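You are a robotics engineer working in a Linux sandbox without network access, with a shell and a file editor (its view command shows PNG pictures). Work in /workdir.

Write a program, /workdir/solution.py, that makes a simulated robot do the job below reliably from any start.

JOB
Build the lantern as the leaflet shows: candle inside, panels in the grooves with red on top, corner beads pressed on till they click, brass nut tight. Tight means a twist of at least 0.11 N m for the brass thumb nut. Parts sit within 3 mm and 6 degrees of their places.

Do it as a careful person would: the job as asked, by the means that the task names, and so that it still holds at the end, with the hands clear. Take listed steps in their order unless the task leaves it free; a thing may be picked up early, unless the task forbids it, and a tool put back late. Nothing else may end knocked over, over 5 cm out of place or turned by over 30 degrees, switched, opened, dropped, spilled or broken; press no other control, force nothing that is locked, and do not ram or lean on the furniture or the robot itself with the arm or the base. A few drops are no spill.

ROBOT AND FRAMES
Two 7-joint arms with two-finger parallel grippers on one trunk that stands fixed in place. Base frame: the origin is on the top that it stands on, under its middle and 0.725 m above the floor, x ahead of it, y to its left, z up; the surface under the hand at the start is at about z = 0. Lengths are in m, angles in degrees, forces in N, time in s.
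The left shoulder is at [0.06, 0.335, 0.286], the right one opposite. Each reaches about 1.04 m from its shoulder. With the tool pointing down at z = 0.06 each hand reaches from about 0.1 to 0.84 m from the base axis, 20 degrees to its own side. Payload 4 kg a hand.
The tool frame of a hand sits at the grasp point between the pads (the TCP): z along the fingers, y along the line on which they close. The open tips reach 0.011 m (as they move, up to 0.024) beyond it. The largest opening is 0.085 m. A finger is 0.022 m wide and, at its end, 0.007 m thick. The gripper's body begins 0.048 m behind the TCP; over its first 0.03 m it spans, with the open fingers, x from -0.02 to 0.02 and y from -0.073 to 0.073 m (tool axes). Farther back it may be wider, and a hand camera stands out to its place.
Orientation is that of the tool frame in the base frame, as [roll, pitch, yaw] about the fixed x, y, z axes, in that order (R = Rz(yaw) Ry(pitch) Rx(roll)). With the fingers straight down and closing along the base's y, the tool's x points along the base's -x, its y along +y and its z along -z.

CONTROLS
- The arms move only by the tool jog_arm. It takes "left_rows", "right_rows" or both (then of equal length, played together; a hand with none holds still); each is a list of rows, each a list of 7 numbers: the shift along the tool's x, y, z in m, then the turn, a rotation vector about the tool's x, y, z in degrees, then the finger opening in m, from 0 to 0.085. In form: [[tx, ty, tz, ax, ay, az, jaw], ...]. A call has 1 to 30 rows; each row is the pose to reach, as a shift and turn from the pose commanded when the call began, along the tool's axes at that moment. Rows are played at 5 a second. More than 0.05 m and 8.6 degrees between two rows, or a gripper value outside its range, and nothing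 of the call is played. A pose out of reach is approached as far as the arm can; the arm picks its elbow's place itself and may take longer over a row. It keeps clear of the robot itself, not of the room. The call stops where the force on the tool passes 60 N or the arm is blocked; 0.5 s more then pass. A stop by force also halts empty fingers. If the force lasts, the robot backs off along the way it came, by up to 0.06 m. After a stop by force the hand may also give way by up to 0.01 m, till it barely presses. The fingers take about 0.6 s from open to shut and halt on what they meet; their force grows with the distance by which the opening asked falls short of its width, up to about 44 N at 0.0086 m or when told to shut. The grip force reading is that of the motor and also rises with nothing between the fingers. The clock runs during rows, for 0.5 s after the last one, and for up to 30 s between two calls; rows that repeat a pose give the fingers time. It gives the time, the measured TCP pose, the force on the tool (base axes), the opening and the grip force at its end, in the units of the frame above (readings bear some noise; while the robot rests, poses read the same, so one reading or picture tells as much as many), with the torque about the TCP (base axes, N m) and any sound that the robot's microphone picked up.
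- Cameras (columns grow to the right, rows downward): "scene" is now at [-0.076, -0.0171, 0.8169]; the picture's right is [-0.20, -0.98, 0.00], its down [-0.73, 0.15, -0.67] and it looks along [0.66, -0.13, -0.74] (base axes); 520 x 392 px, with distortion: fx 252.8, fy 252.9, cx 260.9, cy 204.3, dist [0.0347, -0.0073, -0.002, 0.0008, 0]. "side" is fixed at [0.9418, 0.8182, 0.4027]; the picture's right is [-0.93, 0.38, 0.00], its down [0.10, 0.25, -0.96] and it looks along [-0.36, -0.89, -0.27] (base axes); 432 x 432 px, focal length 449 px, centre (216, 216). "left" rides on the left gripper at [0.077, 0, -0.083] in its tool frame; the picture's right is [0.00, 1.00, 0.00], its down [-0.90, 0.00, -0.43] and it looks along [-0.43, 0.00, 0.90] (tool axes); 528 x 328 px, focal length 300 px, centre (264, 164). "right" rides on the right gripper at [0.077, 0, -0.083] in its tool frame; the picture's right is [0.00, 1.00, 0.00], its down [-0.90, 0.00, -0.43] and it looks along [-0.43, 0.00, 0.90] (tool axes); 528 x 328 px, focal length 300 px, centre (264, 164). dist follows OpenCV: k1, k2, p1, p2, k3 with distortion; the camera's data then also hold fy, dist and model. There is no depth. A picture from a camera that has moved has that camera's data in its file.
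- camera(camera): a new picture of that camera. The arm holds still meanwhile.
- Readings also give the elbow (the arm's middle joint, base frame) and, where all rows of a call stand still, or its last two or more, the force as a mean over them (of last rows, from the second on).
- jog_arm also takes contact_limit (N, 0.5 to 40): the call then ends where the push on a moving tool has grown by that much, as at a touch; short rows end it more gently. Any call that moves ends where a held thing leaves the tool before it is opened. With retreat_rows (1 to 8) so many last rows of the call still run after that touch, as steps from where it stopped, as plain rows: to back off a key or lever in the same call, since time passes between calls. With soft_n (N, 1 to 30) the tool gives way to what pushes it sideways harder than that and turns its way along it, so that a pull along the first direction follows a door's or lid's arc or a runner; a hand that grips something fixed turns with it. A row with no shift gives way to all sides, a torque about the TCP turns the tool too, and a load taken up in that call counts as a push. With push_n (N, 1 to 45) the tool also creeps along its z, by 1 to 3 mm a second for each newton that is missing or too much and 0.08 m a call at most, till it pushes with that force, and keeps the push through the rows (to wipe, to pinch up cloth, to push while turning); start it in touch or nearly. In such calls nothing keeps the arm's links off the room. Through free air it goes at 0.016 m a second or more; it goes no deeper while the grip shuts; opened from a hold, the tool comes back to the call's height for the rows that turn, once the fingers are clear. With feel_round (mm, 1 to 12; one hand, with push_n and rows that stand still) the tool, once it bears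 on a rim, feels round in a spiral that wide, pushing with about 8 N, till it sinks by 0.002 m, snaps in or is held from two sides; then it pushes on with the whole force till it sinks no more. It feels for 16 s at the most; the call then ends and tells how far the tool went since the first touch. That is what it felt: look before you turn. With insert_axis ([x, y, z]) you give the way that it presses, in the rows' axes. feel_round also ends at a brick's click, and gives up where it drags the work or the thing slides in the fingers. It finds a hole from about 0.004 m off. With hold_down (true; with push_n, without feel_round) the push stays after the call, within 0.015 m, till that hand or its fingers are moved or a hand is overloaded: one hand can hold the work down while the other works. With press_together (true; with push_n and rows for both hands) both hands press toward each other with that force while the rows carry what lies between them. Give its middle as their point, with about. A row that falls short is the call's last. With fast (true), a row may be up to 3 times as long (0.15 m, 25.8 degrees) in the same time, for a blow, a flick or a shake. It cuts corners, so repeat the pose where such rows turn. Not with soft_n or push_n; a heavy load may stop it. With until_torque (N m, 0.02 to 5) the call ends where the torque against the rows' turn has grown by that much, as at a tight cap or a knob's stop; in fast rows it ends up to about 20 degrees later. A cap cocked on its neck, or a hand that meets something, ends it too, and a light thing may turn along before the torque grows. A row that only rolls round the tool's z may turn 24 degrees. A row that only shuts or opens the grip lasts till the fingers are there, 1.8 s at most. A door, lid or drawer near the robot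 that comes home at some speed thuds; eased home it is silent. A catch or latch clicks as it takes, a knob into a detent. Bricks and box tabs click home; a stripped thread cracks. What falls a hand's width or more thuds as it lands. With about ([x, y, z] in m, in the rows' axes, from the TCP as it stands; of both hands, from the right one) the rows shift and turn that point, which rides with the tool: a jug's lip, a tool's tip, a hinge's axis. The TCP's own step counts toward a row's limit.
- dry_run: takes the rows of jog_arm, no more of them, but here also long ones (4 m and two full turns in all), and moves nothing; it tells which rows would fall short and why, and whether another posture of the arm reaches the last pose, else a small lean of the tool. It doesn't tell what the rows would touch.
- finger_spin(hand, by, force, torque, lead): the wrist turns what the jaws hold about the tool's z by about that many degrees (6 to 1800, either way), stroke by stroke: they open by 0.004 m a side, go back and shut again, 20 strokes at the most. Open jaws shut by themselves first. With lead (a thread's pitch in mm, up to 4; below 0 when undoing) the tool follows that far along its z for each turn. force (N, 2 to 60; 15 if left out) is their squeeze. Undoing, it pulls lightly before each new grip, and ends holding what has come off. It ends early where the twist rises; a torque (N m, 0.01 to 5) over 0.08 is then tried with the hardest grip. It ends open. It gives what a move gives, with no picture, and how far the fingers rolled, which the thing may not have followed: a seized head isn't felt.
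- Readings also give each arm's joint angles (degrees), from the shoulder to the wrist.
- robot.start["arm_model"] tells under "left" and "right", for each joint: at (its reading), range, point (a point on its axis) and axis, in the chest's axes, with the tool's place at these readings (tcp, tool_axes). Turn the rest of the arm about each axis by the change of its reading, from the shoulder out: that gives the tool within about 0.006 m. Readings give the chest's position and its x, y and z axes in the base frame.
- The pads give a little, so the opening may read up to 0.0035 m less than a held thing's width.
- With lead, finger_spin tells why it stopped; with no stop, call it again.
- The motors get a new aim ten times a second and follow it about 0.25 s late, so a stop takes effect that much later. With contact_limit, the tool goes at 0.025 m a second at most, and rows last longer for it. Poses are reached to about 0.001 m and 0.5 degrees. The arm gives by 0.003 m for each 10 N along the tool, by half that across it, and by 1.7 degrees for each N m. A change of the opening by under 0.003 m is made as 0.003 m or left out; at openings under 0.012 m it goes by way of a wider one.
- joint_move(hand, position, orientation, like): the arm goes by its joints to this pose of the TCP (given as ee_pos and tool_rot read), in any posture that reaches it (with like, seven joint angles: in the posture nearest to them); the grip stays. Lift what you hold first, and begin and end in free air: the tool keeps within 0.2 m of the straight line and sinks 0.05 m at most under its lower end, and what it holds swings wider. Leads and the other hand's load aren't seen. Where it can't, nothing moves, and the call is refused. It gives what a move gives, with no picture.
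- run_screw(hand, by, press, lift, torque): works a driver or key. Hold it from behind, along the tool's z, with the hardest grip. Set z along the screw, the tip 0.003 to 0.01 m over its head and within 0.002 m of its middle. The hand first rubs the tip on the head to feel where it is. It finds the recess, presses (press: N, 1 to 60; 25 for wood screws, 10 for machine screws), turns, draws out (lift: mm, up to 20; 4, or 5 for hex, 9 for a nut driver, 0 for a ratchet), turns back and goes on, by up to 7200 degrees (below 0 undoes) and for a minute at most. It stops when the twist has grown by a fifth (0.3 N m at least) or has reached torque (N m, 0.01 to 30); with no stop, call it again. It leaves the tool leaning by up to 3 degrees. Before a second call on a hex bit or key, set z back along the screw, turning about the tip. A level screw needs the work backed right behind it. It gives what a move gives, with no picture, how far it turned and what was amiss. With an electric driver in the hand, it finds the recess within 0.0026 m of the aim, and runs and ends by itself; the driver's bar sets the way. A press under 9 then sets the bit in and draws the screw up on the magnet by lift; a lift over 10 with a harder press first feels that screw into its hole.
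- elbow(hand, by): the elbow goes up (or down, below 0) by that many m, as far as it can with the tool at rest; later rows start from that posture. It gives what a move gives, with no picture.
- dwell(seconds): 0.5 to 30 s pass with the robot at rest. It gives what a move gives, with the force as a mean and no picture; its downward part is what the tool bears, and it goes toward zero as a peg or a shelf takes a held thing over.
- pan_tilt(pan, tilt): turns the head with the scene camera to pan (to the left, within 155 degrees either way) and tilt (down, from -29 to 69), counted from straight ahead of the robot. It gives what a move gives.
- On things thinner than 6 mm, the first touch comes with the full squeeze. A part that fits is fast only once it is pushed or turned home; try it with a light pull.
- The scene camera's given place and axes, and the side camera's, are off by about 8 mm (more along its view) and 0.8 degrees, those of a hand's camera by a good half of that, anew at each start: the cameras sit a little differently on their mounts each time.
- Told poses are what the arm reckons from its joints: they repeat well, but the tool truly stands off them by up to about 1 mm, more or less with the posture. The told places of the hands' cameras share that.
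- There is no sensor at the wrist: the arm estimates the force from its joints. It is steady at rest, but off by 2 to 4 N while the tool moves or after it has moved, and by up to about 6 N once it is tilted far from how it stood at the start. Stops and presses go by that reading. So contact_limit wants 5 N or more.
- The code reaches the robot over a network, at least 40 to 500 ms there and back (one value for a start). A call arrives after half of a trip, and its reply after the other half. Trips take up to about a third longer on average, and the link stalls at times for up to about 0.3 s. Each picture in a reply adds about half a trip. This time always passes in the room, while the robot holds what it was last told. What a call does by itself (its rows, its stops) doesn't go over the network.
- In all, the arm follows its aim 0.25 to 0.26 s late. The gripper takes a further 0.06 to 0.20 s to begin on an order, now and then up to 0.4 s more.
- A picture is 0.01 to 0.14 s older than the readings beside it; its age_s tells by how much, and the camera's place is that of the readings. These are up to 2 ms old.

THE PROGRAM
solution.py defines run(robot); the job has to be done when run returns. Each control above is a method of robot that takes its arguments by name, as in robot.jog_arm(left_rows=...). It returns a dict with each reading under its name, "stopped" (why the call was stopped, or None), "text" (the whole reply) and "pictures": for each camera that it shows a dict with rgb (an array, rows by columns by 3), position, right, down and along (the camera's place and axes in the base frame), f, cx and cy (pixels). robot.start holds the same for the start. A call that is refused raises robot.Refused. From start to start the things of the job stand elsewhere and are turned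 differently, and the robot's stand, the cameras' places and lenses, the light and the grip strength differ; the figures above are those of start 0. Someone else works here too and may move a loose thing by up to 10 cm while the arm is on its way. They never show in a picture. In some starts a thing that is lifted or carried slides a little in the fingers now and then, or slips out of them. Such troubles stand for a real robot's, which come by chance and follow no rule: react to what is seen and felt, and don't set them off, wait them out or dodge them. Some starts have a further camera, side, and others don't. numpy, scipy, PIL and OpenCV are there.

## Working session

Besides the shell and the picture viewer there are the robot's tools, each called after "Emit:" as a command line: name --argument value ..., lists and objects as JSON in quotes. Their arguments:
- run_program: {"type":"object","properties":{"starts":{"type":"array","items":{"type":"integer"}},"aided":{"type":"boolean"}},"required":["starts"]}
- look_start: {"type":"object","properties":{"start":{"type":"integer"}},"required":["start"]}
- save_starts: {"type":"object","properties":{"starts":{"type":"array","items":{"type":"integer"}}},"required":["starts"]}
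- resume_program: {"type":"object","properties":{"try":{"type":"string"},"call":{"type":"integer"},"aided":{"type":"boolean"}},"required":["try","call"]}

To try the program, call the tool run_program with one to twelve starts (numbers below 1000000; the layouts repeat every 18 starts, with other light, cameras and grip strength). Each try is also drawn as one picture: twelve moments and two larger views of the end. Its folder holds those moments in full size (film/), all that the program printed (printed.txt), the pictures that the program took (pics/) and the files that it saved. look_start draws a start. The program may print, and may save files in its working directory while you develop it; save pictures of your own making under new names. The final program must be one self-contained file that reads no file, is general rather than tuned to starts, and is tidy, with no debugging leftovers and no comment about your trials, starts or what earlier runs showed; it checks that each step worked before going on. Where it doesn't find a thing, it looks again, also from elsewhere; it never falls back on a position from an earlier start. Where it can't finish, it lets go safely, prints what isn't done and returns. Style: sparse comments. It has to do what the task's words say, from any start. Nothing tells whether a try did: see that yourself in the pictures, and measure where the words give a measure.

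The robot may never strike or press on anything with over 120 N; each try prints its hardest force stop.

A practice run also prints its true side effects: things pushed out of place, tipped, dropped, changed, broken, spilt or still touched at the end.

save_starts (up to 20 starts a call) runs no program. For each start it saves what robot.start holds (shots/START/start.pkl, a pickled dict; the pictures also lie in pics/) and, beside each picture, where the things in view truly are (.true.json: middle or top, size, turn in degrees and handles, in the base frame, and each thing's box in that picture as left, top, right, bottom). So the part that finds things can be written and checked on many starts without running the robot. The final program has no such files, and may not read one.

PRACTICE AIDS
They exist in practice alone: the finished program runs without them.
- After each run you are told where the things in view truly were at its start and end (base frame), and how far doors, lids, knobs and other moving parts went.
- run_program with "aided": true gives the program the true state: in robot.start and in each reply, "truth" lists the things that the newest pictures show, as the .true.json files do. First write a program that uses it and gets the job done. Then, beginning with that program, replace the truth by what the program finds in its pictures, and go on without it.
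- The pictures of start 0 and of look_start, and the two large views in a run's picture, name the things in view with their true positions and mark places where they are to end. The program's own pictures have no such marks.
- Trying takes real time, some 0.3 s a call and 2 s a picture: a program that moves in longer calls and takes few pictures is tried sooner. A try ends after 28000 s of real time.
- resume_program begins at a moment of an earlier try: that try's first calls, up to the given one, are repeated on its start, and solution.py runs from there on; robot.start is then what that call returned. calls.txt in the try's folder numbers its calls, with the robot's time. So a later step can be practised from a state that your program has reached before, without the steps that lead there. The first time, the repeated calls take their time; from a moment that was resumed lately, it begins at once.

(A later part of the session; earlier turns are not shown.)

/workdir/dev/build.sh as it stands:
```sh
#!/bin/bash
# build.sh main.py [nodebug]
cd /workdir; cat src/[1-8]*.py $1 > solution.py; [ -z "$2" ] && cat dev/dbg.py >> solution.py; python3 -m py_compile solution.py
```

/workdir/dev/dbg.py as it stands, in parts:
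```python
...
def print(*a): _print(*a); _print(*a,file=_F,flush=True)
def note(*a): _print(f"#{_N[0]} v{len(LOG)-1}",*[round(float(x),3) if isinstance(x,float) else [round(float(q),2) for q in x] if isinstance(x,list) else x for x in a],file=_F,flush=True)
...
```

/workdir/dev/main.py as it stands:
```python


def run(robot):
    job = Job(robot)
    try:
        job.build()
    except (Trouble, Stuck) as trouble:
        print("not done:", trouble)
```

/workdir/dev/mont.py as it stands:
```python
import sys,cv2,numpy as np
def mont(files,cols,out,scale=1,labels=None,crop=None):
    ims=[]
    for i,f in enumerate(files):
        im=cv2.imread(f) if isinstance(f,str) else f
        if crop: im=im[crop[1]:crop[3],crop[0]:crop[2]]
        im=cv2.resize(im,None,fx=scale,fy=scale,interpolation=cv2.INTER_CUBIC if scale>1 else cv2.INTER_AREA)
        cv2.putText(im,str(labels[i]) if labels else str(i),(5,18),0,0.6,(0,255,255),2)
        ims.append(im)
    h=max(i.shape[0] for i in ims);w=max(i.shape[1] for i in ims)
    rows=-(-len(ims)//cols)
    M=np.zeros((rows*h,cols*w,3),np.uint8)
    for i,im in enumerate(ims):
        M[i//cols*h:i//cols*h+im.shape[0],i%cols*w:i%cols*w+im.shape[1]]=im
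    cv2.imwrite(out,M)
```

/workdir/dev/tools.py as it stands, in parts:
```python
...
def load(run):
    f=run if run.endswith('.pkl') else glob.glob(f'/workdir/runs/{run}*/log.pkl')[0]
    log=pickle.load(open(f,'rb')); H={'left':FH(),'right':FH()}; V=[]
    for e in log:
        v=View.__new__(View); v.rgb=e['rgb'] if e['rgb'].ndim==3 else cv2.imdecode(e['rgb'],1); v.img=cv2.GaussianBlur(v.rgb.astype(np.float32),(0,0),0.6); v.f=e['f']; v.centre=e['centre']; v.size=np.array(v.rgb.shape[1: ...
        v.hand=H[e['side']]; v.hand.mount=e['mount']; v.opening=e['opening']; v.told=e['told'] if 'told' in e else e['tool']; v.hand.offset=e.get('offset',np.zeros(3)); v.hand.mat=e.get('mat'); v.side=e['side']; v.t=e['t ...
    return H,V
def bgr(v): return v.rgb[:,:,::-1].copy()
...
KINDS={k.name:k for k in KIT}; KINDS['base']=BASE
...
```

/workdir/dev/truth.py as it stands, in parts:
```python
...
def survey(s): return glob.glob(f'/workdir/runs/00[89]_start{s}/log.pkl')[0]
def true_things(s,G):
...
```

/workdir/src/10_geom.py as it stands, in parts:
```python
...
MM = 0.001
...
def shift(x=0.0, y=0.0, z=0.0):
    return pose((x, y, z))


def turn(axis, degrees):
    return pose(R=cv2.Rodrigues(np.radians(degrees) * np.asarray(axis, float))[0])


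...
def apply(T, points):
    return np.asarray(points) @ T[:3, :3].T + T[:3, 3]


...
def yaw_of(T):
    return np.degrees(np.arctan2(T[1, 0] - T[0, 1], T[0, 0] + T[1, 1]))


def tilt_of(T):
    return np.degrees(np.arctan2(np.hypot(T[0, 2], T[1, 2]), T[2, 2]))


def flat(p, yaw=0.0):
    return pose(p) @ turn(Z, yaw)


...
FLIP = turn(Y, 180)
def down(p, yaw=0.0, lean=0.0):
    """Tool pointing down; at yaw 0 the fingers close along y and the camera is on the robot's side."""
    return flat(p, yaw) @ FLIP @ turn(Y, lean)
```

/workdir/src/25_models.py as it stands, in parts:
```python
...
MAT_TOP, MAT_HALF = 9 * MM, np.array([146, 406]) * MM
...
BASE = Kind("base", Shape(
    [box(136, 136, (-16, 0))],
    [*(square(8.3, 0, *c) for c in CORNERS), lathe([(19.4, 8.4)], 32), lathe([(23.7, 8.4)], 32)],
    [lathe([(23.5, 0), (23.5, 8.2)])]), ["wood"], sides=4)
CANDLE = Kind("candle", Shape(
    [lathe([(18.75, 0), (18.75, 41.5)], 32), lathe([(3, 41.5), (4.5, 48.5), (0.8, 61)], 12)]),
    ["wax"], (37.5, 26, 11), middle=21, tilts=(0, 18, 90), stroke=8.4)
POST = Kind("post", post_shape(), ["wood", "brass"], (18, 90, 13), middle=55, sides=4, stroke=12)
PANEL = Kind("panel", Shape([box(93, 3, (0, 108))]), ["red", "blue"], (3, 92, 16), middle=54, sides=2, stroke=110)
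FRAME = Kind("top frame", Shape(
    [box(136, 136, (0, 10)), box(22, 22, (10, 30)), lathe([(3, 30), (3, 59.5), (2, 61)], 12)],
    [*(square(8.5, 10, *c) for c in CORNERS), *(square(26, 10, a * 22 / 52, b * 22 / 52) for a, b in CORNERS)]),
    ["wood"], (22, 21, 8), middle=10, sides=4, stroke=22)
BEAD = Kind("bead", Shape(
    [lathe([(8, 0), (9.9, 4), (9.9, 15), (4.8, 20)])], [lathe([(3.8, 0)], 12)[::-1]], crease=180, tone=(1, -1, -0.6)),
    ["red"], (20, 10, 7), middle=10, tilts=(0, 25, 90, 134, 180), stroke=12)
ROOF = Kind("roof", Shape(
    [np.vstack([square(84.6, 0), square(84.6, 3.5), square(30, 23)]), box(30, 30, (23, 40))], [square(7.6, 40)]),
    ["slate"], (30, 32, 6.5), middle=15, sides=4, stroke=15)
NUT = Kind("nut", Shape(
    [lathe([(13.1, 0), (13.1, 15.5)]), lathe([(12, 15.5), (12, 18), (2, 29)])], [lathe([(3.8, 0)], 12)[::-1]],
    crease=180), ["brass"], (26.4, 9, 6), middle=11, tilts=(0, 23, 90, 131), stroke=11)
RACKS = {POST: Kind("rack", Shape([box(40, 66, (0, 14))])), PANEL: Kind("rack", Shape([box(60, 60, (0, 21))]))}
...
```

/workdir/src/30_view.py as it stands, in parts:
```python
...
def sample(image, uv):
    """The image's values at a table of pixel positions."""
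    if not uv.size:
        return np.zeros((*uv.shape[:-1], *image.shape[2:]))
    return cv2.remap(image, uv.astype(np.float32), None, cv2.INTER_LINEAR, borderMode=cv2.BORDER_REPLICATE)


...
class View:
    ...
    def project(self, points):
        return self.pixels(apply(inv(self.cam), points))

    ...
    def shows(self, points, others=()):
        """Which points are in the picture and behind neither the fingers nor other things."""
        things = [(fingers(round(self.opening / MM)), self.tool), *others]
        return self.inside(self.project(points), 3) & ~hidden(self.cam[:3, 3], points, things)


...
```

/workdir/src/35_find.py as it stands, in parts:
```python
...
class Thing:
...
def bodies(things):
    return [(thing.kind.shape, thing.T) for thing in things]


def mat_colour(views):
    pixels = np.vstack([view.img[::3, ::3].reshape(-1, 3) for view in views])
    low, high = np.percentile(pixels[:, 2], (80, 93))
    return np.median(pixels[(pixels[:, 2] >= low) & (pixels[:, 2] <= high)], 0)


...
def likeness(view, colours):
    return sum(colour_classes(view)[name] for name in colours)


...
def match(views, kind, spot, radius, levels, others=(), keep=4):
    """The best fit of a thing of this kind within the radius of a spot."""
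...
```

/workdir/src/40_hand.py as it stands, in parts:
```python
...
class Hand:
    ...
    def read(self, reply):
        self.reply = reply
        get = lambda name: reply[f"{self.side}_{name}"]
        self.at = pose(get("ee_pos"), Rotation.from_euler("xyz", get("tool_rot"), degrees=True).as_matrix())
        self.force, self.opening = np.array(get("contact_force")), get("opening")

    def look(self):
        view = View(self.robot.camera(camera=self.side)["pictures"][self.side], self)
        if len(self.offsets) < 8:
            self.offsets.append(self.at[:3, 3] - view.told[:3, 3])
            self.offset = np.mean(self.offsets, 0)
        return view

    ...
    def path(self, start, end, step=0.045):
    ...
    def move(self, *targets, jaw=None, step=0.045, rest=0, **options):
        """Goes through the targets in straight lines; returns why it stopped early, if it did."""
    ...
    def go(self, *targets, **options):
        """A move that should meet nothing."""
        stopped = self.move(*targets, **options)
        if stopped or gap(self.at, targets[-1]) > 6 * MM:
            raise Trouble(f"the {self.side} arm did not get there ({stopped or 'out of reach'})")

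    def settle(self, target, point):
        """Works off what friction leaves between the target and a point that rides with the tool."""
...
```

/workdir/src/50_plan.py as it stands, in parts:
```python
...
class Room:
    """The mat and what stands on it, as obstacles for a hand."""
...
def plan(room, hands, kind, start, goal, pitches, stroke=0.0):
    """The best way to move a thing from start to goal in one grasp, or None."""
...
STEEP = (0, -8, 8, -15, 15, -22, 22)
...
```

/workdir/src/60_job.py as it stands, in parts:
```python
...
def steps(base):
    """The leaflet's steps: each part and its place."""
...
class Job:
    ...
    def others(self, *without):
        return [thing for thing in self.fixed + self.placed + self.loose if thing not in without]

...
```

Emit:
resume_program --try "012_start36" --call 342

```text
start 36: the program ran to its end; ended at 885 s after 37 calls; force stops 0; side effects: none; picture: runs/014_start36/film.png
truly, at the start (base frame, m): battery candle middle [0.683, 0.057, 0.04], turned -102.0 degrees; grooved post middle [0.635, 0.155, 0.083], turned 90.0 degrees; grooved post middle [0.635, 0.215, 0.083], turned 90.0 degrees; grooved post middle [0.635, 0.275, 0.083], turned 90.0 degrees; grooved post middle [0.635, 0.335, 0.083], turned 90.0 degrees; red and blue panel middle [0.495, 0.164, 0.063], turned 180.0 degrees; red and blue panel middle [0.495, 0.22, 0.063], turned 180.0 degrees; red and blue panel middle [0.495, 0.276, 0.063], turned 180.0 degrees; red and blue panel middle [0.495, 0.332, 0.063], turned 180.0 degrees; top frame middle [0.49, -0.22, 0.04], turned 90.0 degrees; lantern roof middle [0.509, -0.409, 0.029], turned -48.0 degrees; red corner bead middle [0.61, -0.153, 0.019], turned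 95.0 degrees; red corner bead middle [0.595, -0.215, 0.019], turned 176.0 degrees; red corner bead middle [0.71, -0.317, 0.01], turned 100.0 degrees; red corner bead middle [0.665, -0.106, 0.019], turned 15.0 degrees; brass thumb nut middle [0.602, -0.434, 0.024], turned 44.0 degrees
truly, at the end (base frame, m): grooved post middle [0.602, 0.015, 0.085], turned 179.0 degrees; grooved post middle [0.6, -0.089, 0.085], turned 179.0 degrees; grooved post middle [0.496, -0.087, 0.085], turned 179.0 degrees; grooved post middle [0.498, 0.017, 0.085], turned 89.0 degrees; red and blue panel middle [0.547, -0.088, 0.079], turned 179.0 degrees; red and blue panel middle [0.601, -0.036, 0.079], turned 89.0 degrees; red and blue panel middle [0.497, -0.035, 0.079], turned 89.0 degrees; top frame middle [0.549, -0.036, 0.166], turned 89.0 degrees; lantern roof middle [0.549, -0.036, 0.165], turned -1.0 degrees; red corner bead middle [0.61, -0.153, 0.019], turned 94.0 degrees; red corner bead middle [0.595, -0.215, 0.019], turned 176.0 degrees; red corner bead middle [0.71, -0.317, 0.01], turned 100.0 degrees; red corner bead middle [0.602, 0.015, 0.155], turned -42.0 degrees; brass thumb nut middle [0.549, -0.036, 0.2], turned 130.0 degrees; ginger sweet carton back flap middle [0.335, 0.595, 0.215], turned to 106.0 degrees (shut 0.0, open 108.0); ginger sweet carton left flap middle [0.426, 0.73, 0.216], turned to 100.0 degrees (shut 0.0, open 108.0)
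truly, parts that move: ginger sweet carton back flap turns from 0 (shut) to 108 (open) degrees: 106 at the start, 106 to 106 on the way, 106 at the end; ginger sweet carton left flap turns from 0 (shut) to 108 (open) degrees: 100 at the start, 100 to 100 on the way, 100 at the end
```

```bash
cd /workdir; cat runs/014_start36/trace.txt | cut -c1-520
```

```text
  .1 6 t649.1 r at [539.1,-46.3,232.8] [179.7,-0.2,45.2] F[1.0,-0.9,-0.2] o85.1 j[29,80,-5] sw-32 ez0.59  
  .3 11 t652.7 r at [538.6,-24.3,233.7] [-179.8,-0.3,-45.1] F[0.8,-2.1,-2.2] o85.1 j[15,78,-88] sw-17 ez0.61  
#4 v1 seen roof 0.82 [549.5 -35.7 160.7] 0.505 [0.8, 0.86]
#4 v1 placed roof [-0.6 -0.5  1.3] [-0.3 -0.5  1.3] 0.505
  .5 11 t657.1 r at [596.8,-426.9,104.7] [-179.9,-0.1,-57.1] F[1.3,-1.2,-1.4] o85.1 j[15,56,-58] sw-13 ez0.59  
  .7 11 t661.4 r at [594.2,-439.3,104.8] [179.7,-0.3,32.6] F[1.0,-0.7,-1.2] o85.1 j[33,61,20] sw-30 ez0.56  
#8 v3 seen nut 0.83 [ 602.  -434.    20.4] 1.969 [0.88, 0.88]
  .9 6 t664.4 r at [601.0,-435.5,76.1] [-179.6,-2.0,-12.4] F[0.8,-0.9,-1.2] o40.3 j[25,52,-20] sw-21 ez0.57  
#10 v4 seen nut 0.83 [ 602.1 -434.    20.6] 3.606 [0.86, 0.86, 0.87]
  .11 9 t667.6 r at [601.6,-435.1,41.6] [-179.7,-2.0,-12.2] F[1.5,0.7,-1.3] o40.3 j[27,48,-21] sw-21 ez0.55  {'contact_limit': 7}
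  .12 1 t668.6 r at [601.4,-435.3,38.0] [-179.7,-1.9,-12.2] F[1.5,0.6,-1.7] o40.3 j[27,48,-21] sw-21 ez0.55  
  .13 1 t669.6 r at [601.6,-434.3,37.4] [-179.7,-2.0,-12.2] F[2.4,0.0,-0.5] o40.3 j[27,48,-21] sw-21 ez0.55  
  .14 1 t670.6 r at [601.5,-434.2,36.0] [-179.6,-2.0,-12.2] F[1.8,-2.4,-0.6] o40.3 j[27,47,-21] sw-20 ez0.55  
  .15 1 t671.8 r at [601.8,-433.0,36.3] [-179.7,-2.0,-12.2] F[1.6,-1.6,-1.4] o26.3 j[27,47,-21] sw-20 ez0.55  
#15 v4 move nut right True 0.8
  .16 3 t673.2 r at [600.8,-433.2,64.3] [-179.7,-1.9,-12.2] F[0.9,0.6,-2.6] o26.3 j[26,51,-21] sw-22 ez0.56  
  .17 18 t677.9 r at [549.9,-33.6,231.3] [179.9,0.1,89.9] F[0.4,-0.3,-1.6] o26.3 j[38,85,36] sw-42 ez0.57  
#18 v5 load nut 0.0 [-0.   0.1  0.  -0.  -0.  -0.4  0. ] [0.66, 0.67, 0.26, 0.19, 0.2, 0.66] 40
  .19 1 t679.4 r at [550.3,-34.1,223.5] [179.9,0.0,89.8] F[2.5,-0.8,-1.8] o26.3 j[38,83,35] sw-42 ez0.57  
  .20 1 t680.4 r at [550.0,-35.6,224.3] [179.9,0.0,89.8] F[2.6,-0.7,-1.8] o26.3 j[38,83,35] sw-42 ez0.57  
  .21 16 t683.5 r at [549.7,-34.8,218.1] [179.8,-0.1,89.8] F[0.1,-0.8,0.2] o26.3 j[38,82,35] sw-42 ez0.56 ['stopped in row 11 (right hand): touch'] {'contact_limit': 6.5}
#21 v5 left nut 7.21
  .22 finger_spin t732.3 r at [548.5,-35.0,216.8] [179.9,-0.9,-89.7] F[0.3,-0.4,-1.1] o40.0 j[-8,76,-115] sw8 ez0.61 ['fingers rolled: 720.0','strokes: 5'] {'hand': 'right', 'by': 720, 'force': 15, 'torque': 0.16, 'lead': 1.0}
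  .24 finger_spin t792.5 r at [548.3,-35.5,216.0] [179.9,-0.8,-89.7] F[1.3,0.4,-1.2] o38.1 j[-11,76,-113] sw12 ez0.60 ['fingers rolled: 720.0','strokes: 5'] {'hand': 'right', 'by': 720, 'force': 15, 'torque': 0.16, 'lead': 1.0}
  .26 finger_spin t852.7 r at [545.3,-35.4,217.8] [-179.8,-0.8,-89.9] F[1.9,-0.4,-0.8] o38.1 j[-12,76,-113] sw12 ez0.61 ['fingers rolled: 720.0','strokes: 5'] {'hand': 'right', 'by': 720, 'force': 15, 'torque': 0.16, 'lead': 1.0}
  .28 finger_spin t865.9 r at [545.4,-35.7,218.2] [-179.5,-0.7,-116.6] F[-0.3,-0.5,-1.2] o38.1 j[-16,76,-137] sw17 ez0.60 ['fingers rolled: 12.0','strokes: 2','stopped: the twist at the wrist rose to the torque asked for'] {'hand': 'right', 'by': 720, 'force': 15, 'torque': 0.16, 'lead': 1.0}
  .30 2 t867.5 r at [545.4,-35.7,218.2] [-179.5,-0.7,-116.6] F[-0.3,-0.5,-1.4] o41.1 j[-16,76,-137] sw17 ez0.60  
  .31 3 t868.9 r at [544.8,-36.3,255.3] [-179.5,-0.7,-116.6] F[1.5,-0.7,-1.6] o41.1 j[-16,82,-138] sw17 ez0.61  
  .32 6 t871.0 r at [545.1,-20.6,259.0] [-179.9,-0.2,-71.7] F[-0.3,-0.6,-1.2] o85.1 j[-10,82,-98] sw10 ez0.61  
  .34 21 t876.5 r at [559.2,-33.3,258.5] [-180.0,0.2,96.5] F[-0.4,-0.8,-1.0] o85.1 j[14,84,57] sw-17 ez0.60  
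  .35 9 t879.2 r at [565.1,-38.4,259.5] [179.8,0.2,168.5] F[0.2,0.4,-1.4] o85.1 j[25,86,124] sw-29 ez0.59  
#36 v11 seen nut 0.75 [548.5 -35.5 196.5] 0.0 [0.81, 0.8]
#36 v11 placed nut [-1.5 -0.3  1. ] [-1.5 -0.3  1. ] 0.0
  .37 23 t885.1 r at [500.4,-500.6,331.1] [-179.9,0.1,0.0] F[1.7,0.6,-2.0] o85.1 j[-1,84,22] sw0 ez0.68  
```

```bash
cd /workdir/dev; python3 - <<'E'
from tools import *
H,V=load('014')
ims=[cv2.resize(bgr(V[k])[60:328,130:400],None,fx=1.7,fy=1.7,interpolation=cv2.INTER_CUBIC) for k in (5,6,7,8,9,11)]
cv2.imwrite('../v/nut.png',np.vstack([np.hstack(ims[:3]),np.hstack(ims[3:])]))
E
cat ../runs/014_start36/printed.txt; tail -20 ../runs/014_start36/calls.txt
```

```text
360 678.2 s camera
361 679.4 s jog_arm
362 680.4 s jog_arm
363 683.5 s jog_arm
364 732.3 s finger_spin
365 732.7 s camera
366 792.5 s finger_spin
367 792.8 s camera
368 852.7 s finger_spin
369 853.0 s camera
370 865.9 s finger_spin
371 866.2 s camera
372 867.5 s jog_arm
373 868.9 s jog_arm
374 871.0 s jog_arm
375 871.3 s camera
376 876.5 s jog_arm
377 879.2 s jog_arm
378 879.5 s camera
379 885.1 s jog_arm
```

View /workdir/v/nut.png

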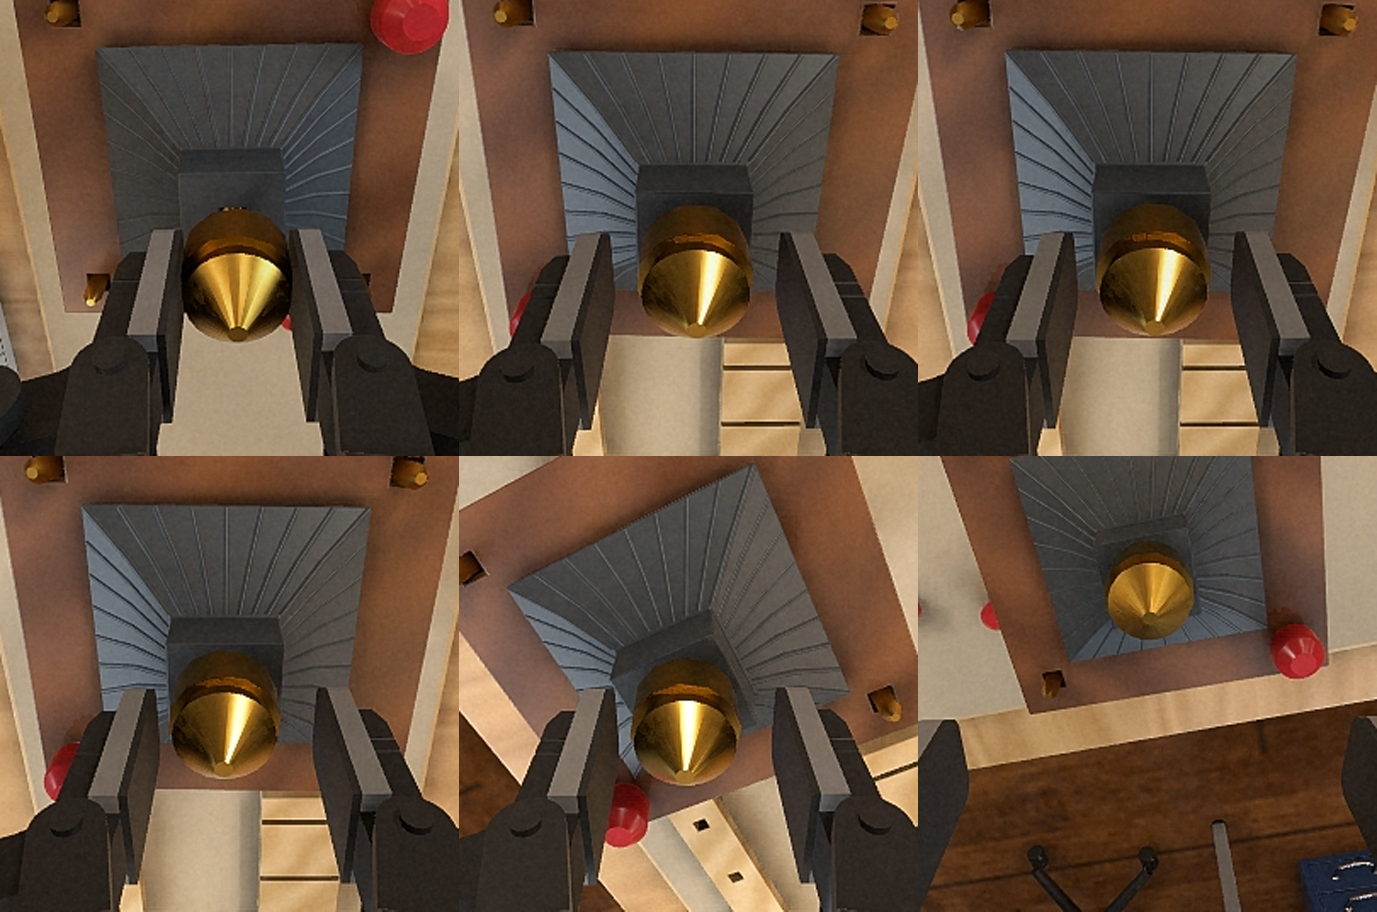

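```bash
cd /workdir/dev; python3 resume.py 014 5 "return exp(job)" >/dev/null; cat >> rmain.py <<'E'
def exp(job):
    hand=job.hands[1]; goal=steps(job.base)[15][1]
    P=hand.at[:3,3].copy(); rolled=0
    for k in range(6):
        r=job.robot.finger_spin(hand='right',by=720,force=15,torque=0.16,lead=1.0); hand.read(r); hand.aim=hand.at.copy(); hand.jaw=0.04
        note(list(r.keys()) and str({k:v for k,v in r.items() if not k.startswith(('left_','right_','chest','head','text'))}))
        rolled+=r['fingers rolled']
        T=down(P-Z*MM*min(rolled/360,6),yaw_of(hand.at@FLIP))
        hand.go(T,jaw=0.04); hand.settle(T,np.zeros(3))
        if 'twist' in r['text']: break
    hand.look()
    T=down(T[:3,3],yaw_of(T@FLIP)+90); hand.go(T); hand.settle(T,np.zeros(3))
    note('open',hand.reply['right_wrist_torque'])
    hand.move(jaw=0); hand.move(rest=2)
    note('shut',hand.reply['right_wrist_torque'])
    for k in range(30):
        hand.move(hand.aim@turn(Z,2),rest=2)
        note('roll',k,str(hand.reply['right_wrist_torque']),yaw_of(hand.at@FLIP))
        if abs(hand.reply['right_wrist_torque'][2])>0.6 or 'crack' in hand.reply['text']: break
    hand.look(); hand.move(jaw=0.04,rest=2); note('open',hand.reply['right_wrist_torque'])
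    hand.go(shift(z=0.05)@hand.aim)
E
cd ..; dev/build.sh dev/rmain.py
```

```text
(no output)
```

Emit:
resume_program --try "014_start36" --call 363

```text
start 36: the program ran to its end; ended at 887 s after 21 calls; force stops 0; side effects: none; picture: runs/015_start36/film.png
truly, at the start (base frame, m): battery candle middle [0.683, 0.057, 0.04], turned -102.0 degrees; grooved post middle [0.635, 0.155, 0.083], turned 90.0 degrees; grooved post middle [0.635, 0.215, 0.083], turned 90.0 degrees; grooved post middle [0.635, 0.275, 0.083], turned 90.0 degrees; grooved post middle [0.635, 0.335, 0.083], turned 90.0 degrees; red and blue panel middle [0.495, 0.164, 0.063], turned 180.0 degrees; red and blue panel middle [0.495, 0.22, 0.063], turned 180.0 degrees; red and blue panel middle [0.495, 0.276, 0.063], turned 180.0 degrees; red and blue panel middle [0.495, 0.332, 0.063], turned 180.0 degrees; top frame middle [0.49, -0.22, 0.04], turned 90.0 degrees; lantern roof middle [0.509, -0.409, 0.029], turned -48.0 degrees; red corner bead middle [0.61, -0.153, 0.019], turned 95.0 degrees; red corner bead middle [0.595, -0.215, 0.019], turned 176.0 degrees; red corner bead middle [0.71, -0.317, 0.01], turned 100.0 degrees; red corner bead middle [0.665, -0.106, 0.019], turned 15.0 degrees; brass thumb nut middle [0.602, -0.434, 0.024], turned 44.0 degrees
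truly, at the end (base frame, m): grooved post middle [0.602, 0.015, 0.085], turned 179.0 degrees; grooved post middle [0.6, -0.089, 0.085], turned 179.0 degrees; grooved post middle [0.496, -0.087, 0.085], turned 179.0 degrees; grooved post middle [0.498, 0.017, 0.085], turned 89.0 degrees; red and blue panel middle [0.547, -0.088, 0.079], turned 178.0 degrees; red and blue panel middle [0.601, -0.037, 0.079], turned 88.0 degrees; red and blue panel middle [0.497, -0.034, 0.079], turned 88.0 degrees; top frame middle [0.549, -0.036, 0.166], turned 88.0 degrees; lantern roof middle [0.549, -0.036, 0.165], turned -1.0 degrees; red corner bead middle [0.61, -0.153, 0.019], turned 94.0 degrees; red corner bead middle [0.595, -0.215, 0.019], turned 176.0 degrees; red corner bead middle [0.71, -0.317, 0.01], turned 100.0 degrees; red corner bead middle [0.602, 0.015, 0.155], turned -42.0 degrees; brass thumb nut middle [0.549, -0.036, 0.199], turned 122.0 degrees; ginger sweet carton back flap middle [0.335, 0.595, 0.215], turned to 106.0 degrees (shut 0.0, open 108.0); lantern base middle [0.549, -0.036, 0.021], turned 89.0 degrees
truly, parts that move: ginger sweet carton back flap turns from 0 (shut) to 108 (open) degrees: 106 at the start, 106 to 106 on the way, 106 at the end; ginger sweet carton left flap turns from 0 (shut) to 108 (open) degrees: 100 at the start, 100 to 100 on the way, 100 at the end
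```

```bash
cd /workdir; cat runs/015_start36/trace.txt | cut -c1-320
```

```text
  .1 finger_spin t732.3 r at [548.2,-34.9,216.7] [179.9,-0.9,-89.7] F[0.3,-0.4,-1.1] o40.0 j[-8,76,-115] sw8 ez0.61 ['fingers rolled: 720.0','strokes: 5'] {'hand': 'right', 'by': 720, 'force': 15, 'torque': 0.16, 'lead': 1.0}
#1 v-1 {'stopped': None, 't': 732.3, 'fingers rolled': 720.0, 'strokes': 5, 'pictures': {}}
  .2 1 t733.4 r at [550.1,-34.7,216.2] [179.9,0.1,-89.7] F[-1.1,-0.3,-1.1] o40.0 j[-9,75,-115] sw8 ez0.61  
  .3 finger_spin t792.0 r at [548.6,-35.6,213.9] [179.5,-0.4,-89.6] F[1.3,-0.5,-2.2] o38.1 j[-12,76,-113] sw12 ez0.60 ['fingers rolled: 720.0','strokes: 5'] {'hand': 'right', 'by': 720, 'force': 15, 'torque': 0.16, 'lead': 1.0}
#3 v-1 {'stopped': None, 't': 792.0, 'fingers rolled': 720.0, 'strokes': 5, 'pictures': {}}
  .4 1 t793.5 r at [549.5,-35.2,214.7] [-179.9,0.1,-89.6] F[0.8,-0.5,-1.4] o41.1 j[-12,75,-112] sw12 ez0.61  
  .5 finger_spin t852.3 r at [547.6,-35.1,214.2] [179.9,-0.6,-89.3] F[0.8,-1.5,-0.9] o38.1 j[-12,76,-112] sw13 ez0.60 ['fingers rolled: 720.0','strokes: 5'] {'hand': 'right', 'by': 720, 'force': 15, 'torque': 0.16, 'lead': 1.0}
#5 v-1 {'stopped': None, 't': 852.3, 'fingers rolled': 720.0, 'strokes': 5, 'pictures': {}}
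  .6 1 t853.8 r at [549.2,-35.0,211.2] [179.9,-0.1,-89.3] F[0.1,-1.8,-0.9] o41.1 j[-13,75,-112] sw13 ez0.61  
  .7 finger_spin t866.6 r at [548.9,-34.9,211.1] [179.9,-0.1,-117.0] F[0.7,0.0,-1.0] o38.1 j[-17,76,-136] sw17 ez0.60 ['fingers rolled: 11.0','strokes: 2','stopped: the twist at the wrist rose to the torque asked for'] {'hand': 'right', 'by': 720, 'force': 15, 'torque': 0.16, 'lead': 1.0}
#7 v-1 {'stopped': 'the twist at the wrist rose to the torque asked for', 't': 866.6, 'fingers rolled': 11.0, 'strokes': 2, 'pictures': {}}
  .8 1 t868.2 r at [549.8,-35.1,212.6] [179.9,-0.1,-117.0] F[1.4,-1.2,-1.5] o41.1 j[-17,76,-136] sw17 ez0.60  
  .10 11 t871.6 r at [550.0,-34.7,212.7] [179.9,0.0,-26.8] F[1.1,-0.7,-0.4] o41.1 j[-3,74,-56] sw2 ez0.61  
#10 v0 open [-0.11, 0.33, 0.22]
  .11 1 t873.0 r at [549.9,-35.2,213.3] [179.8,-0.1,-26.9] F[-0.6,-1.2,-0.7] o24.8 j[-3,74,-56] sw2 ez0.61  
  .12 3 t874.5 r at [549.9,-35.1,213.3] [179.8,-0.1,-26.9] F[-0.8,-1.2,-0.9] o24.8 j[-3,74,-56] sw2 ez0.61  
#12 v0 shut [-0.13, 0.09, 0.18]
  .13 3 t876.0 r at [549.8,-35.2,213.6] [179.7,0.0,-29.0] F[-0.2,-1.6,-0.2] o24.8 j[-3,75,-58] sw2 ez0.61  
#13 v0 roll 0 [0.19, 0.16, 0.2] 151.0
  .14 3 t877.4 r at [549.8,-35.2,213.6] [179.8,0.0,-30.8] F[-0.8,-0.7,1.3] o24.8 j[-4,75,-59] sw3 ez0.61  
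#14 v0 roll 1 [0.06, 0.06, 0.38] 149.2
  .15 3 t878.9 r at [549.7,-35.2,213.5] [179.8,0.0,-32.4] F[-0.6,-1.1,1.0] o24.8 j[-4,75,-61] sw3 ez0.61  
#15 v0 roll 2 [0.17, 0.0, 0.38] 147.6
  .16 3 t880.3 r at [549.6,-35.3,213.5] [179.8,0.0,-34.5] F[-0.2,-2.1,2.5] o24.8 j[-4,74,-63] sw4 ez0.61  
#16 v0 roll 3 [0.28, 0.13, 0.39] 145.5
  .17 3 t881.8 r at [549.6,-35.4,213.5] [179.8,-0.1,-36.2] F[0.4,-1.5,1.3] o25.2 j[-4,74,-64] sw4 ez0.61  
#17 v0 roll 4 [0.22, 0.2, 0.58] 143.8
  .18 3 t883.2 r at [549.6,-35.4,213.5] [179.8,-0.1,-38.2] F[-0.3,-2.3,2.5] o25.2 j[-5,74,-66] sw4 ez0.61  
#18 v0 roll 5 [0.29, 0.25, 0.66] 141.8
  .20 3 t885.4 r at [549.7,-35.6,212.5] [179.8,-0.1,-38.8] F[-0.5,-1.0,-1.9] o40.0 j[-5,74,-66] sw4 ez0.61  
#20 v1 open [0.17, -0.01, 0.19]
  .21 2 t886.6 r at [550.1,-35.2,263.8] [179.9,-0.1,-38.8] F[1.7,-0.2,-0.5] o40.0 j[-5,82,-67] sw4 ez0.62  
```

```bash
cd /workdir/dev; cat truth.py p1.py f1.py; grep cal ../runs/01[01]*/trace.txt; grep -E "placed|left " ../runs/011*/trace.txt | grep -v '^  \.'
```

```text
import json,glob,numpy as np
def truth(s):
    th={}
    for f in glob.glob(f'/workdir/shots/{s%18}/pics/*.true.json'):
        for t in json.load(open(f))['things']: th[(t['name'],tuple(t['centre']))]=t
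    return list(th.values())
def survey(s): return glob.glob(f'/workdir/runs/00[89]_start{s}/log.pkl')[0]
def true_things(s,G):
    K={'battery candle':('CANDLE',30.5),'grooved post':('POST',60),'red and blue panel':('PANEL',54),'top frame':('FRAME',30.5),'lantern roof':('ROOF',20),'red corner bead':('BEAD',10),'brass thumb nut':('NUT',14.5)}
    out=[]
    for t in truth(s):
        k,h=K[t['name']]; c=np.array(t['centre'])
        out.append((G[k],G['flat'](c-[0,0,h*1e-3],t['yaw']),t['tilt']))
    p=min((T[:3,3] for k,T,_ in out if k.name=='post'),key=lambda p:p[1])
    return G['flat']((p[0]-.085,p[1]-.190,.025)),out
from tools import *
from truth import *
import time
M=pickle.load(open('mounts.pkl','rb'))
class RB: start=pickle.load(open('../shots/0/start.pkl','rb'))
hands=[Hand(RB,'left'),Hand(RB,'right')]
def goals(B):
    at=lambda x,y,z,yaw=0: B@flat(np.array([x,y,z])*MM,yaw)
    return [(CANDLE,at(0,0,0))]+[(POST,at(*c,0)) for c in CORNERS]+[(PANEL,at(x,y,0,90*(x!=0))) for x,y in((52,0),(0,-52),(-52,0),(0,52))]+[(FRAME,at(0,0,110))]+[(BEAD,at(*c,120)) for c in CORNERS]+[(ROOF,at(0,0,120)),(NUT,at(0,0,160))]
for s in map(int,sys.argv[1:]):
    H,V=load(survey(s)); B,th=true_things(s,globals()); t0=time.time()
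    for h in H: H[h].mat=mat_colour([v for v in V if v.side==h]); H[h].mount=M[s,h]
    things=[]
    for k,T,t in th:
        if t>3: T=match(V,k,T[:3,3],.02,[0,MAT_TOP]).T
        things.append(Thing(k,T))
    fixed=[Thing(BASE,B)]+[Thing(RACKS[t.kind],flat((*t.T[:2,3],MAT_TOP))) for t in things if t.kind in RACKS]
    loose=list(things); o=[]
    for k,G in goals(B):
        t=min((t for t in loose if t.kind is k),key=lambda t:gap(t.T,B)); loose.remove(t)
        for i in range(4):
            room=Room(B,fixed+[q for q in things if q is not t])
            try: p,final=route(room,hands,t,G)
            except Trouble as e: o.append('FAIL '+k.name); t.T=G; break
            pit=np.degrees(np.arcsin(np.clip(-p.grasp[0,2],-1,1))) if p.grasp[2,2]<0 else 180-np.degrees(np.arcsin(abs(p.grasp[0,2])))
            o.append(f"{k.name[:3]}{p.hand.side[0].upper()}{p.cost:.1f}"+(f"p{pit:.0f}" if abs(pit)>1 else '')+('' if final else f"[{tilt_of(t.T):.0f}>{tilt_of(p.goal):.0f} tool {tilt_of(p.start@p.grasp@FLIP):.0f},{tilt_of(p.goal@p.grasp@FLIP):.0f}]"))
            t.T=p.goal if final else shift(z=-MM)@p.goal
            if final: break
    print(s,f"{time.time()-t0:.0f}s",' '.join(o),flush=True)
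from tools import *
from truth import *
import time
M=pickle.load(open('mounts.pkl','rb'))
for s in map(int,sys.argv[1:]):
    t0=time.time()
    H,V=load(survey(s)); B,th=true_things(s,globals()); o=[]
    for h in H:
        vs=[v for v in V if v.side==h]; H[h].mat=mat_colour(vs)
        b=find([vs[2]],BASE,((.3,.8),(-.3,.4)),[],[MAT_TOP])
        o.append(f"base {gap(b[0].T,B)*1e3:.0f}/{b[0].score:.2f}" if b else 'NOBASE')
        H[h].mount=M[s,h]
    colour_classes.cache_clear()
    known=[Thing(BASE,B)]; area=((B[0,3]-.25,B[0,3]+.25),(B[1,3]-.5,B[1,3]+.5))
    for k,n in ((FRAME,1),(ROOF,1),(PANEL,4),(POST,4),(CANDLE,1),(BEAD,4),(NUT,1)):
        f=find(V,k,area,known,{PANEL:[MAT_TOP],POST:[.011]}.get(k,[0,MAT_TOP]),n); known+=f; q=[]
        for t in f:
            c=apply(t.T,Z*{CANDLE:.0305,NUT:.0145,BEAD:.01}.get(k,0))
            d,tl=min((np.linalg.norm(c-apply(T,Z*{CANDLE:.0305,NUT:.0145,BEAD:.01}.get(k,0))),tl) for kk,T,tl in th if kk is k)
            q.append(f"{d*1e3:.0f}/{t.score:.2f}"+(f"[{tilt_of(t.T):.0f} vs {tl}]" if abs(tilt_of(t.T)-tl)>8 or tl>8 else ''))
        o.append(k.name+' '+' '.join(q)+(' MISSING' if len(f)<n else ''))
    print(s,f"{time.time()-t0:.0f}s",'|'.join(o),flush=True)
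../runs/011_start36/trace.txt:#23 v9 cal right 0.901 7 [550. -35.  25.] -0.116 [-1.5  2.5  3.4 -2.5 -2.5  9.2] [ 0.5 -0.5  1.1] [0.5 0.4 0.2 1.6 2.1 4.9 0.1 0.1 0.2 5.1]
../runs/011_start36/trace.txt:#44 v19 cal left 0.894 7 [550.  -35.4  23.9] 0.119 [ 1.5 -1.2 -4.5 -7.1 -0.7 -4. ] [-0.5  0.2 -0.7] [0.6 0.5 0.2 1.7 2.3 5.2 0.1 0.1 0.2 5.5]
#44 v19 cal left 0.894 7 [550.  -35.4  23.9] 0.119 [ 1.5 -1.2 -4.5 -7.1 -0.7 -4. ] [-0.5  0.2 -0.7] [0.6 0.5 0.2 1.7 2.3 5.2 0.1 0.1 0.2 5.5]
#54 v22 move candle left True 0.4
#58 v23 left candle 0.415
#64 v25 placed candle 0.65 [ 1.  -0.3  0.1] 1.008 0.0
#74 v28 move post left True 0.1
#78 v29 left post 1.039
#84 v31 placed post 0.76 [0.  0.2 0.6] 0.607 0.189
#95 v34 move post left True 0.8
#99 v35 left post 0.879
#105 v37 placed post 0.7 [-0.1  0.3  0.4] 0.436 0.159
#115 v40 move post left True 0.1
#119 v41 left post 0.827
#125 v43 placed post 0.73 [-0.3  0.3  0.5] 0.644 0.436
#137 v46 move post left True 0.0
#143 v47 left post 0.518
#149 v49 placed post 0.77 [0.  0.1 0.5] 0.52 0.373
#176 v58 left panel 1.496
#182 v60 placed panel 0.96 [0.1 0.2 0.6] 0.616 0.172
#193 v63 move panel left True 0.8
#199 v64 left panel 2.078
#205 v66 placed panel 0.87 [-1.8 -0.2 -0.2] 1.119 0.746
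#218 v69 move panel left True 0.0
#226 v70 left panel 1.287
#232 v72 placed panel 0.88 [ 1.6 -0.4  0.4] 1.366 0.407
#245 v75 move panel left True 0.0
#252 v76 left panel 0.726
#258 v78 placed panel 0.89 [-0.  -2.6  0.4] 1.178 1.562
#276 v82 left top frame 1.229
#282 v84 placed top frame 0.87 [0.2 0.6 0.6] 0.877 0.301
#298 v88 left bead 2.105
#314 v91 move bead left True 1.6
#321 v92 left bead 13.05
#325 v93 left bead 15.752
#330 v94 left bead 14.321
#335 v95 left bead 15.458
#340 v96 left bead 13.881
#344 v97 left bead 15.697
```

```bash
cd /workdir/dev; cat > scenes.py <<'E'
from tools import *
from truth import *
import time
class RB: start=pickle.load(open('/workdir/shots/0/start.pkl','rb'))
def scene(s):
    f='/workdir/dev/scenes.pkl'; C=pickle.load(open(f,'rb')) if os.path.exists(f) else {}
    if s not in C:
        M=pickle.load(open('/workdir/dev/mounts.pkl','rb'))
        H,V=load(survey(s)); B,th=true_things(s,globals())
        for h in H: H[h].mat=mat_colour([v for v in V if v.side==h]); H[h].mount=M[s,h]
        C[s]=(B,[(k.name,match(V,k,T[:3,3],.02,[0,MAT_TOP]).T if t>3 else T) for k,T,t in th]); pickle.dump(C,open(f,'wb'))
    B,th=C[s]; job=Job(RB); job.base=B; job.loose=[Thing(KINDS[n],T) for n,T in th]
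    job.fixed=[Thing(BASE,B)]+[Thing(RACKS[t.kind],flat((*t.T[:2,3],MAT_TOP))) for t in job.loose if t.kind in RACKS]
    job.todo=steps(B); return job
E
cat > p2.py <<'E'
from scenes import *
for s in range(18,36):
    job=scene(s); o=[]
    lantern=[Thing(k,T) for k,T in job.todo if k in (POST,PANEL,FRAME)]
    for t in job.loose:
        if t.kind in (BEAD,ROOF,NUT):
            room=Room(job.base,[q for q in job.others(t) if q.kind not in (POST,PANEL,FRAME,CANDLE)]+lantern)
            a=plan(room,job.hands,t.kind,t.T,t.T,STEEP); b=plan(job.room(t),job.hands,t.kind,t.T,t.T,STEEP)
            d=np.abs((t.T-job.base)[:2,3]).max()*1e3-68
            if a is None or a.cost>1.5: o.append(f"{t.kind.name} d{d:.0f} x{t.T[0,3]:.2f} t{tilt_of(t.T):.0f} {a and round(a.cost,1)}/{b and round(b.cost,1)}")
    print(s%18,' | '.join(o),flush=True)
E
time python3 p2.py
python3 - <<'E'
from scenes import *
for s in range(18,36):
    job=scene(s); H,V=load(survey(s)); M=pickle.load(open('mounts.pkl','rb')); o=[]
    for h in H: H[h].mat=mat_colour([v for v in V if v.side==h]); H[h].mount=M[s,h]
    for t in job.loose:
        if t.kind is PANEL:
            r=[]
            for z in (.1,.085,.04):
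                P=apply(t.T,[(x,0,z) for x in np.linspace(-.03,.03,7)]); a=b=0
                for v in V:
                    k=v.shows(P,bodies(job.others(t))); uv=v.project(P)[k][None]
                    a+=sample(likeness(v,['red']),uv).sum(); b+=sample(likeness(v,['blue']),uv).sum()
                r.append(f"{a/(a+b+1e-9):.1f}")
            o.append('/'.join(r))
    print(s%18,o)
E
```

```text
0 
1 bead d35 x0.59 t0 1.6/0.0 | bead d47 x0.67 t0 3.9/0.1
2 bead d28 x0.65 t0 5.9/0.0 | nut d256 x0.71 t0 1.6/1.6
3 bead d32 x0.56 t0 1.5/0.0
4 bead d33 x0.65 t0 5.5/0.0
5 bead d37 x0.66 t0 None/0.3 | bead d209 x0.71 t134 None/None
6 
7 bead d105 x0.71 t0 1.7/1.7 | nut d154 x0.71 t0 1.6/1.6
8 bead d41 x0.66 t0 3.8/0.0
9 
10 bead d39 x0.66 t0 4.2/0.0
11 nut d366 x0.76 t132 None/None
12 nut d85 x0.70 t27 2.8/2.8
13 bead d60 x0.68 t0 1.7/0.4
14 bead d33 x0.65 t0 4.2/0.0
15 bead d31 x0.65 t0 7.2/0.0
16 bead d36 x0.65 t0 None/0.3
17 
0 ['1.0/1.0/0.5', '1.0/1.0/0.4', '1.0/1.0/0.4', '1.0/1.0/0.5']
1 ['1.0/1.0/0.4', '1.0/1.0/0.6', '1.0/1.0/0.8', '1.0/1.0/0.8']
2 ['1.0/1.0/0.4', '1.0/1.0/0.8', '1.0/1.0/0.4', '1.0/1.0/0.5']
3 ['1.0/1.0/0.6', '1.0/1.0/0.7', '1.0/1.0/0.5', '1.0/1.0/0.8']
4 ['1.0/1.0/0.4', '1.0/1.0/0.5', '1.0/1.0/0.6', '1.0/1.0/0.8']
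5 ['1.0/1.0/0.4', '1.0/1.0/0.5', '1.0/1.0/0.5', '1.0/1.0/0.8']
6 ['1.0/1.0/0.3', '1.0/1.0/0.8', '1.0/1.0/0.4', '1.0/1.0/0.5']
7 ['1.0/1.0/0.4', '1.0/1.0/0.6', '1.0/1.0/0.6', '1.0/1.0/0.8']
8 ['1.0/1.0/0.4', '1.0/1.0/0.8', '1.0/1.0/0.4', '1.0/1.0/0.5']
9 ['1.0/1.0/0.5', '1.0/1.0/1.0', '1.0/1.0/0.9', '1.0/1.0/0.5']
10 ['1.0/1.0/0.3', '1.0/1.0/0.4', '1.0/1.0/0.6', '1.0/1.0/0.7']
11 ['1.0/1.0/0.4', '1.0/1.0/0.5', '1.0/1.0/0.8', '1.0/1.0/0.9']
12 ['1.0/1.0/0.4', '1.0/1.0/0.8', '1.0/1.0/0.5', '1.0/1.0/0.5']
13 ['1.0/1.0/0.4', '1.0/1.0/0.5', '1.0/1.0/0.8', '1.0/1.0/0.8']
14 ['1.0/1.0/0.6', '1.0/1.0/0.4', '1.0/1.0/0.6', '1.0/1.0/0.8']
15 ['1.0/1.0/0.4', '1.0/1.0/0.5', '1.0/1.0/0.7', '1.0/1.0/0.8']
16 ['1.0/1.0/0.4', '1.0/1.0/0.6', '1.0/1.0/0.8', '1.0/1.0/0.9']
17 ['1.0/1.0/0.4', '1.0/1.0/0.8', '1.0/1.0/0.5', '1.0/1.0/0.7']
real	0m51.957s
user	1m23.230s
sys	0m0.576s
```

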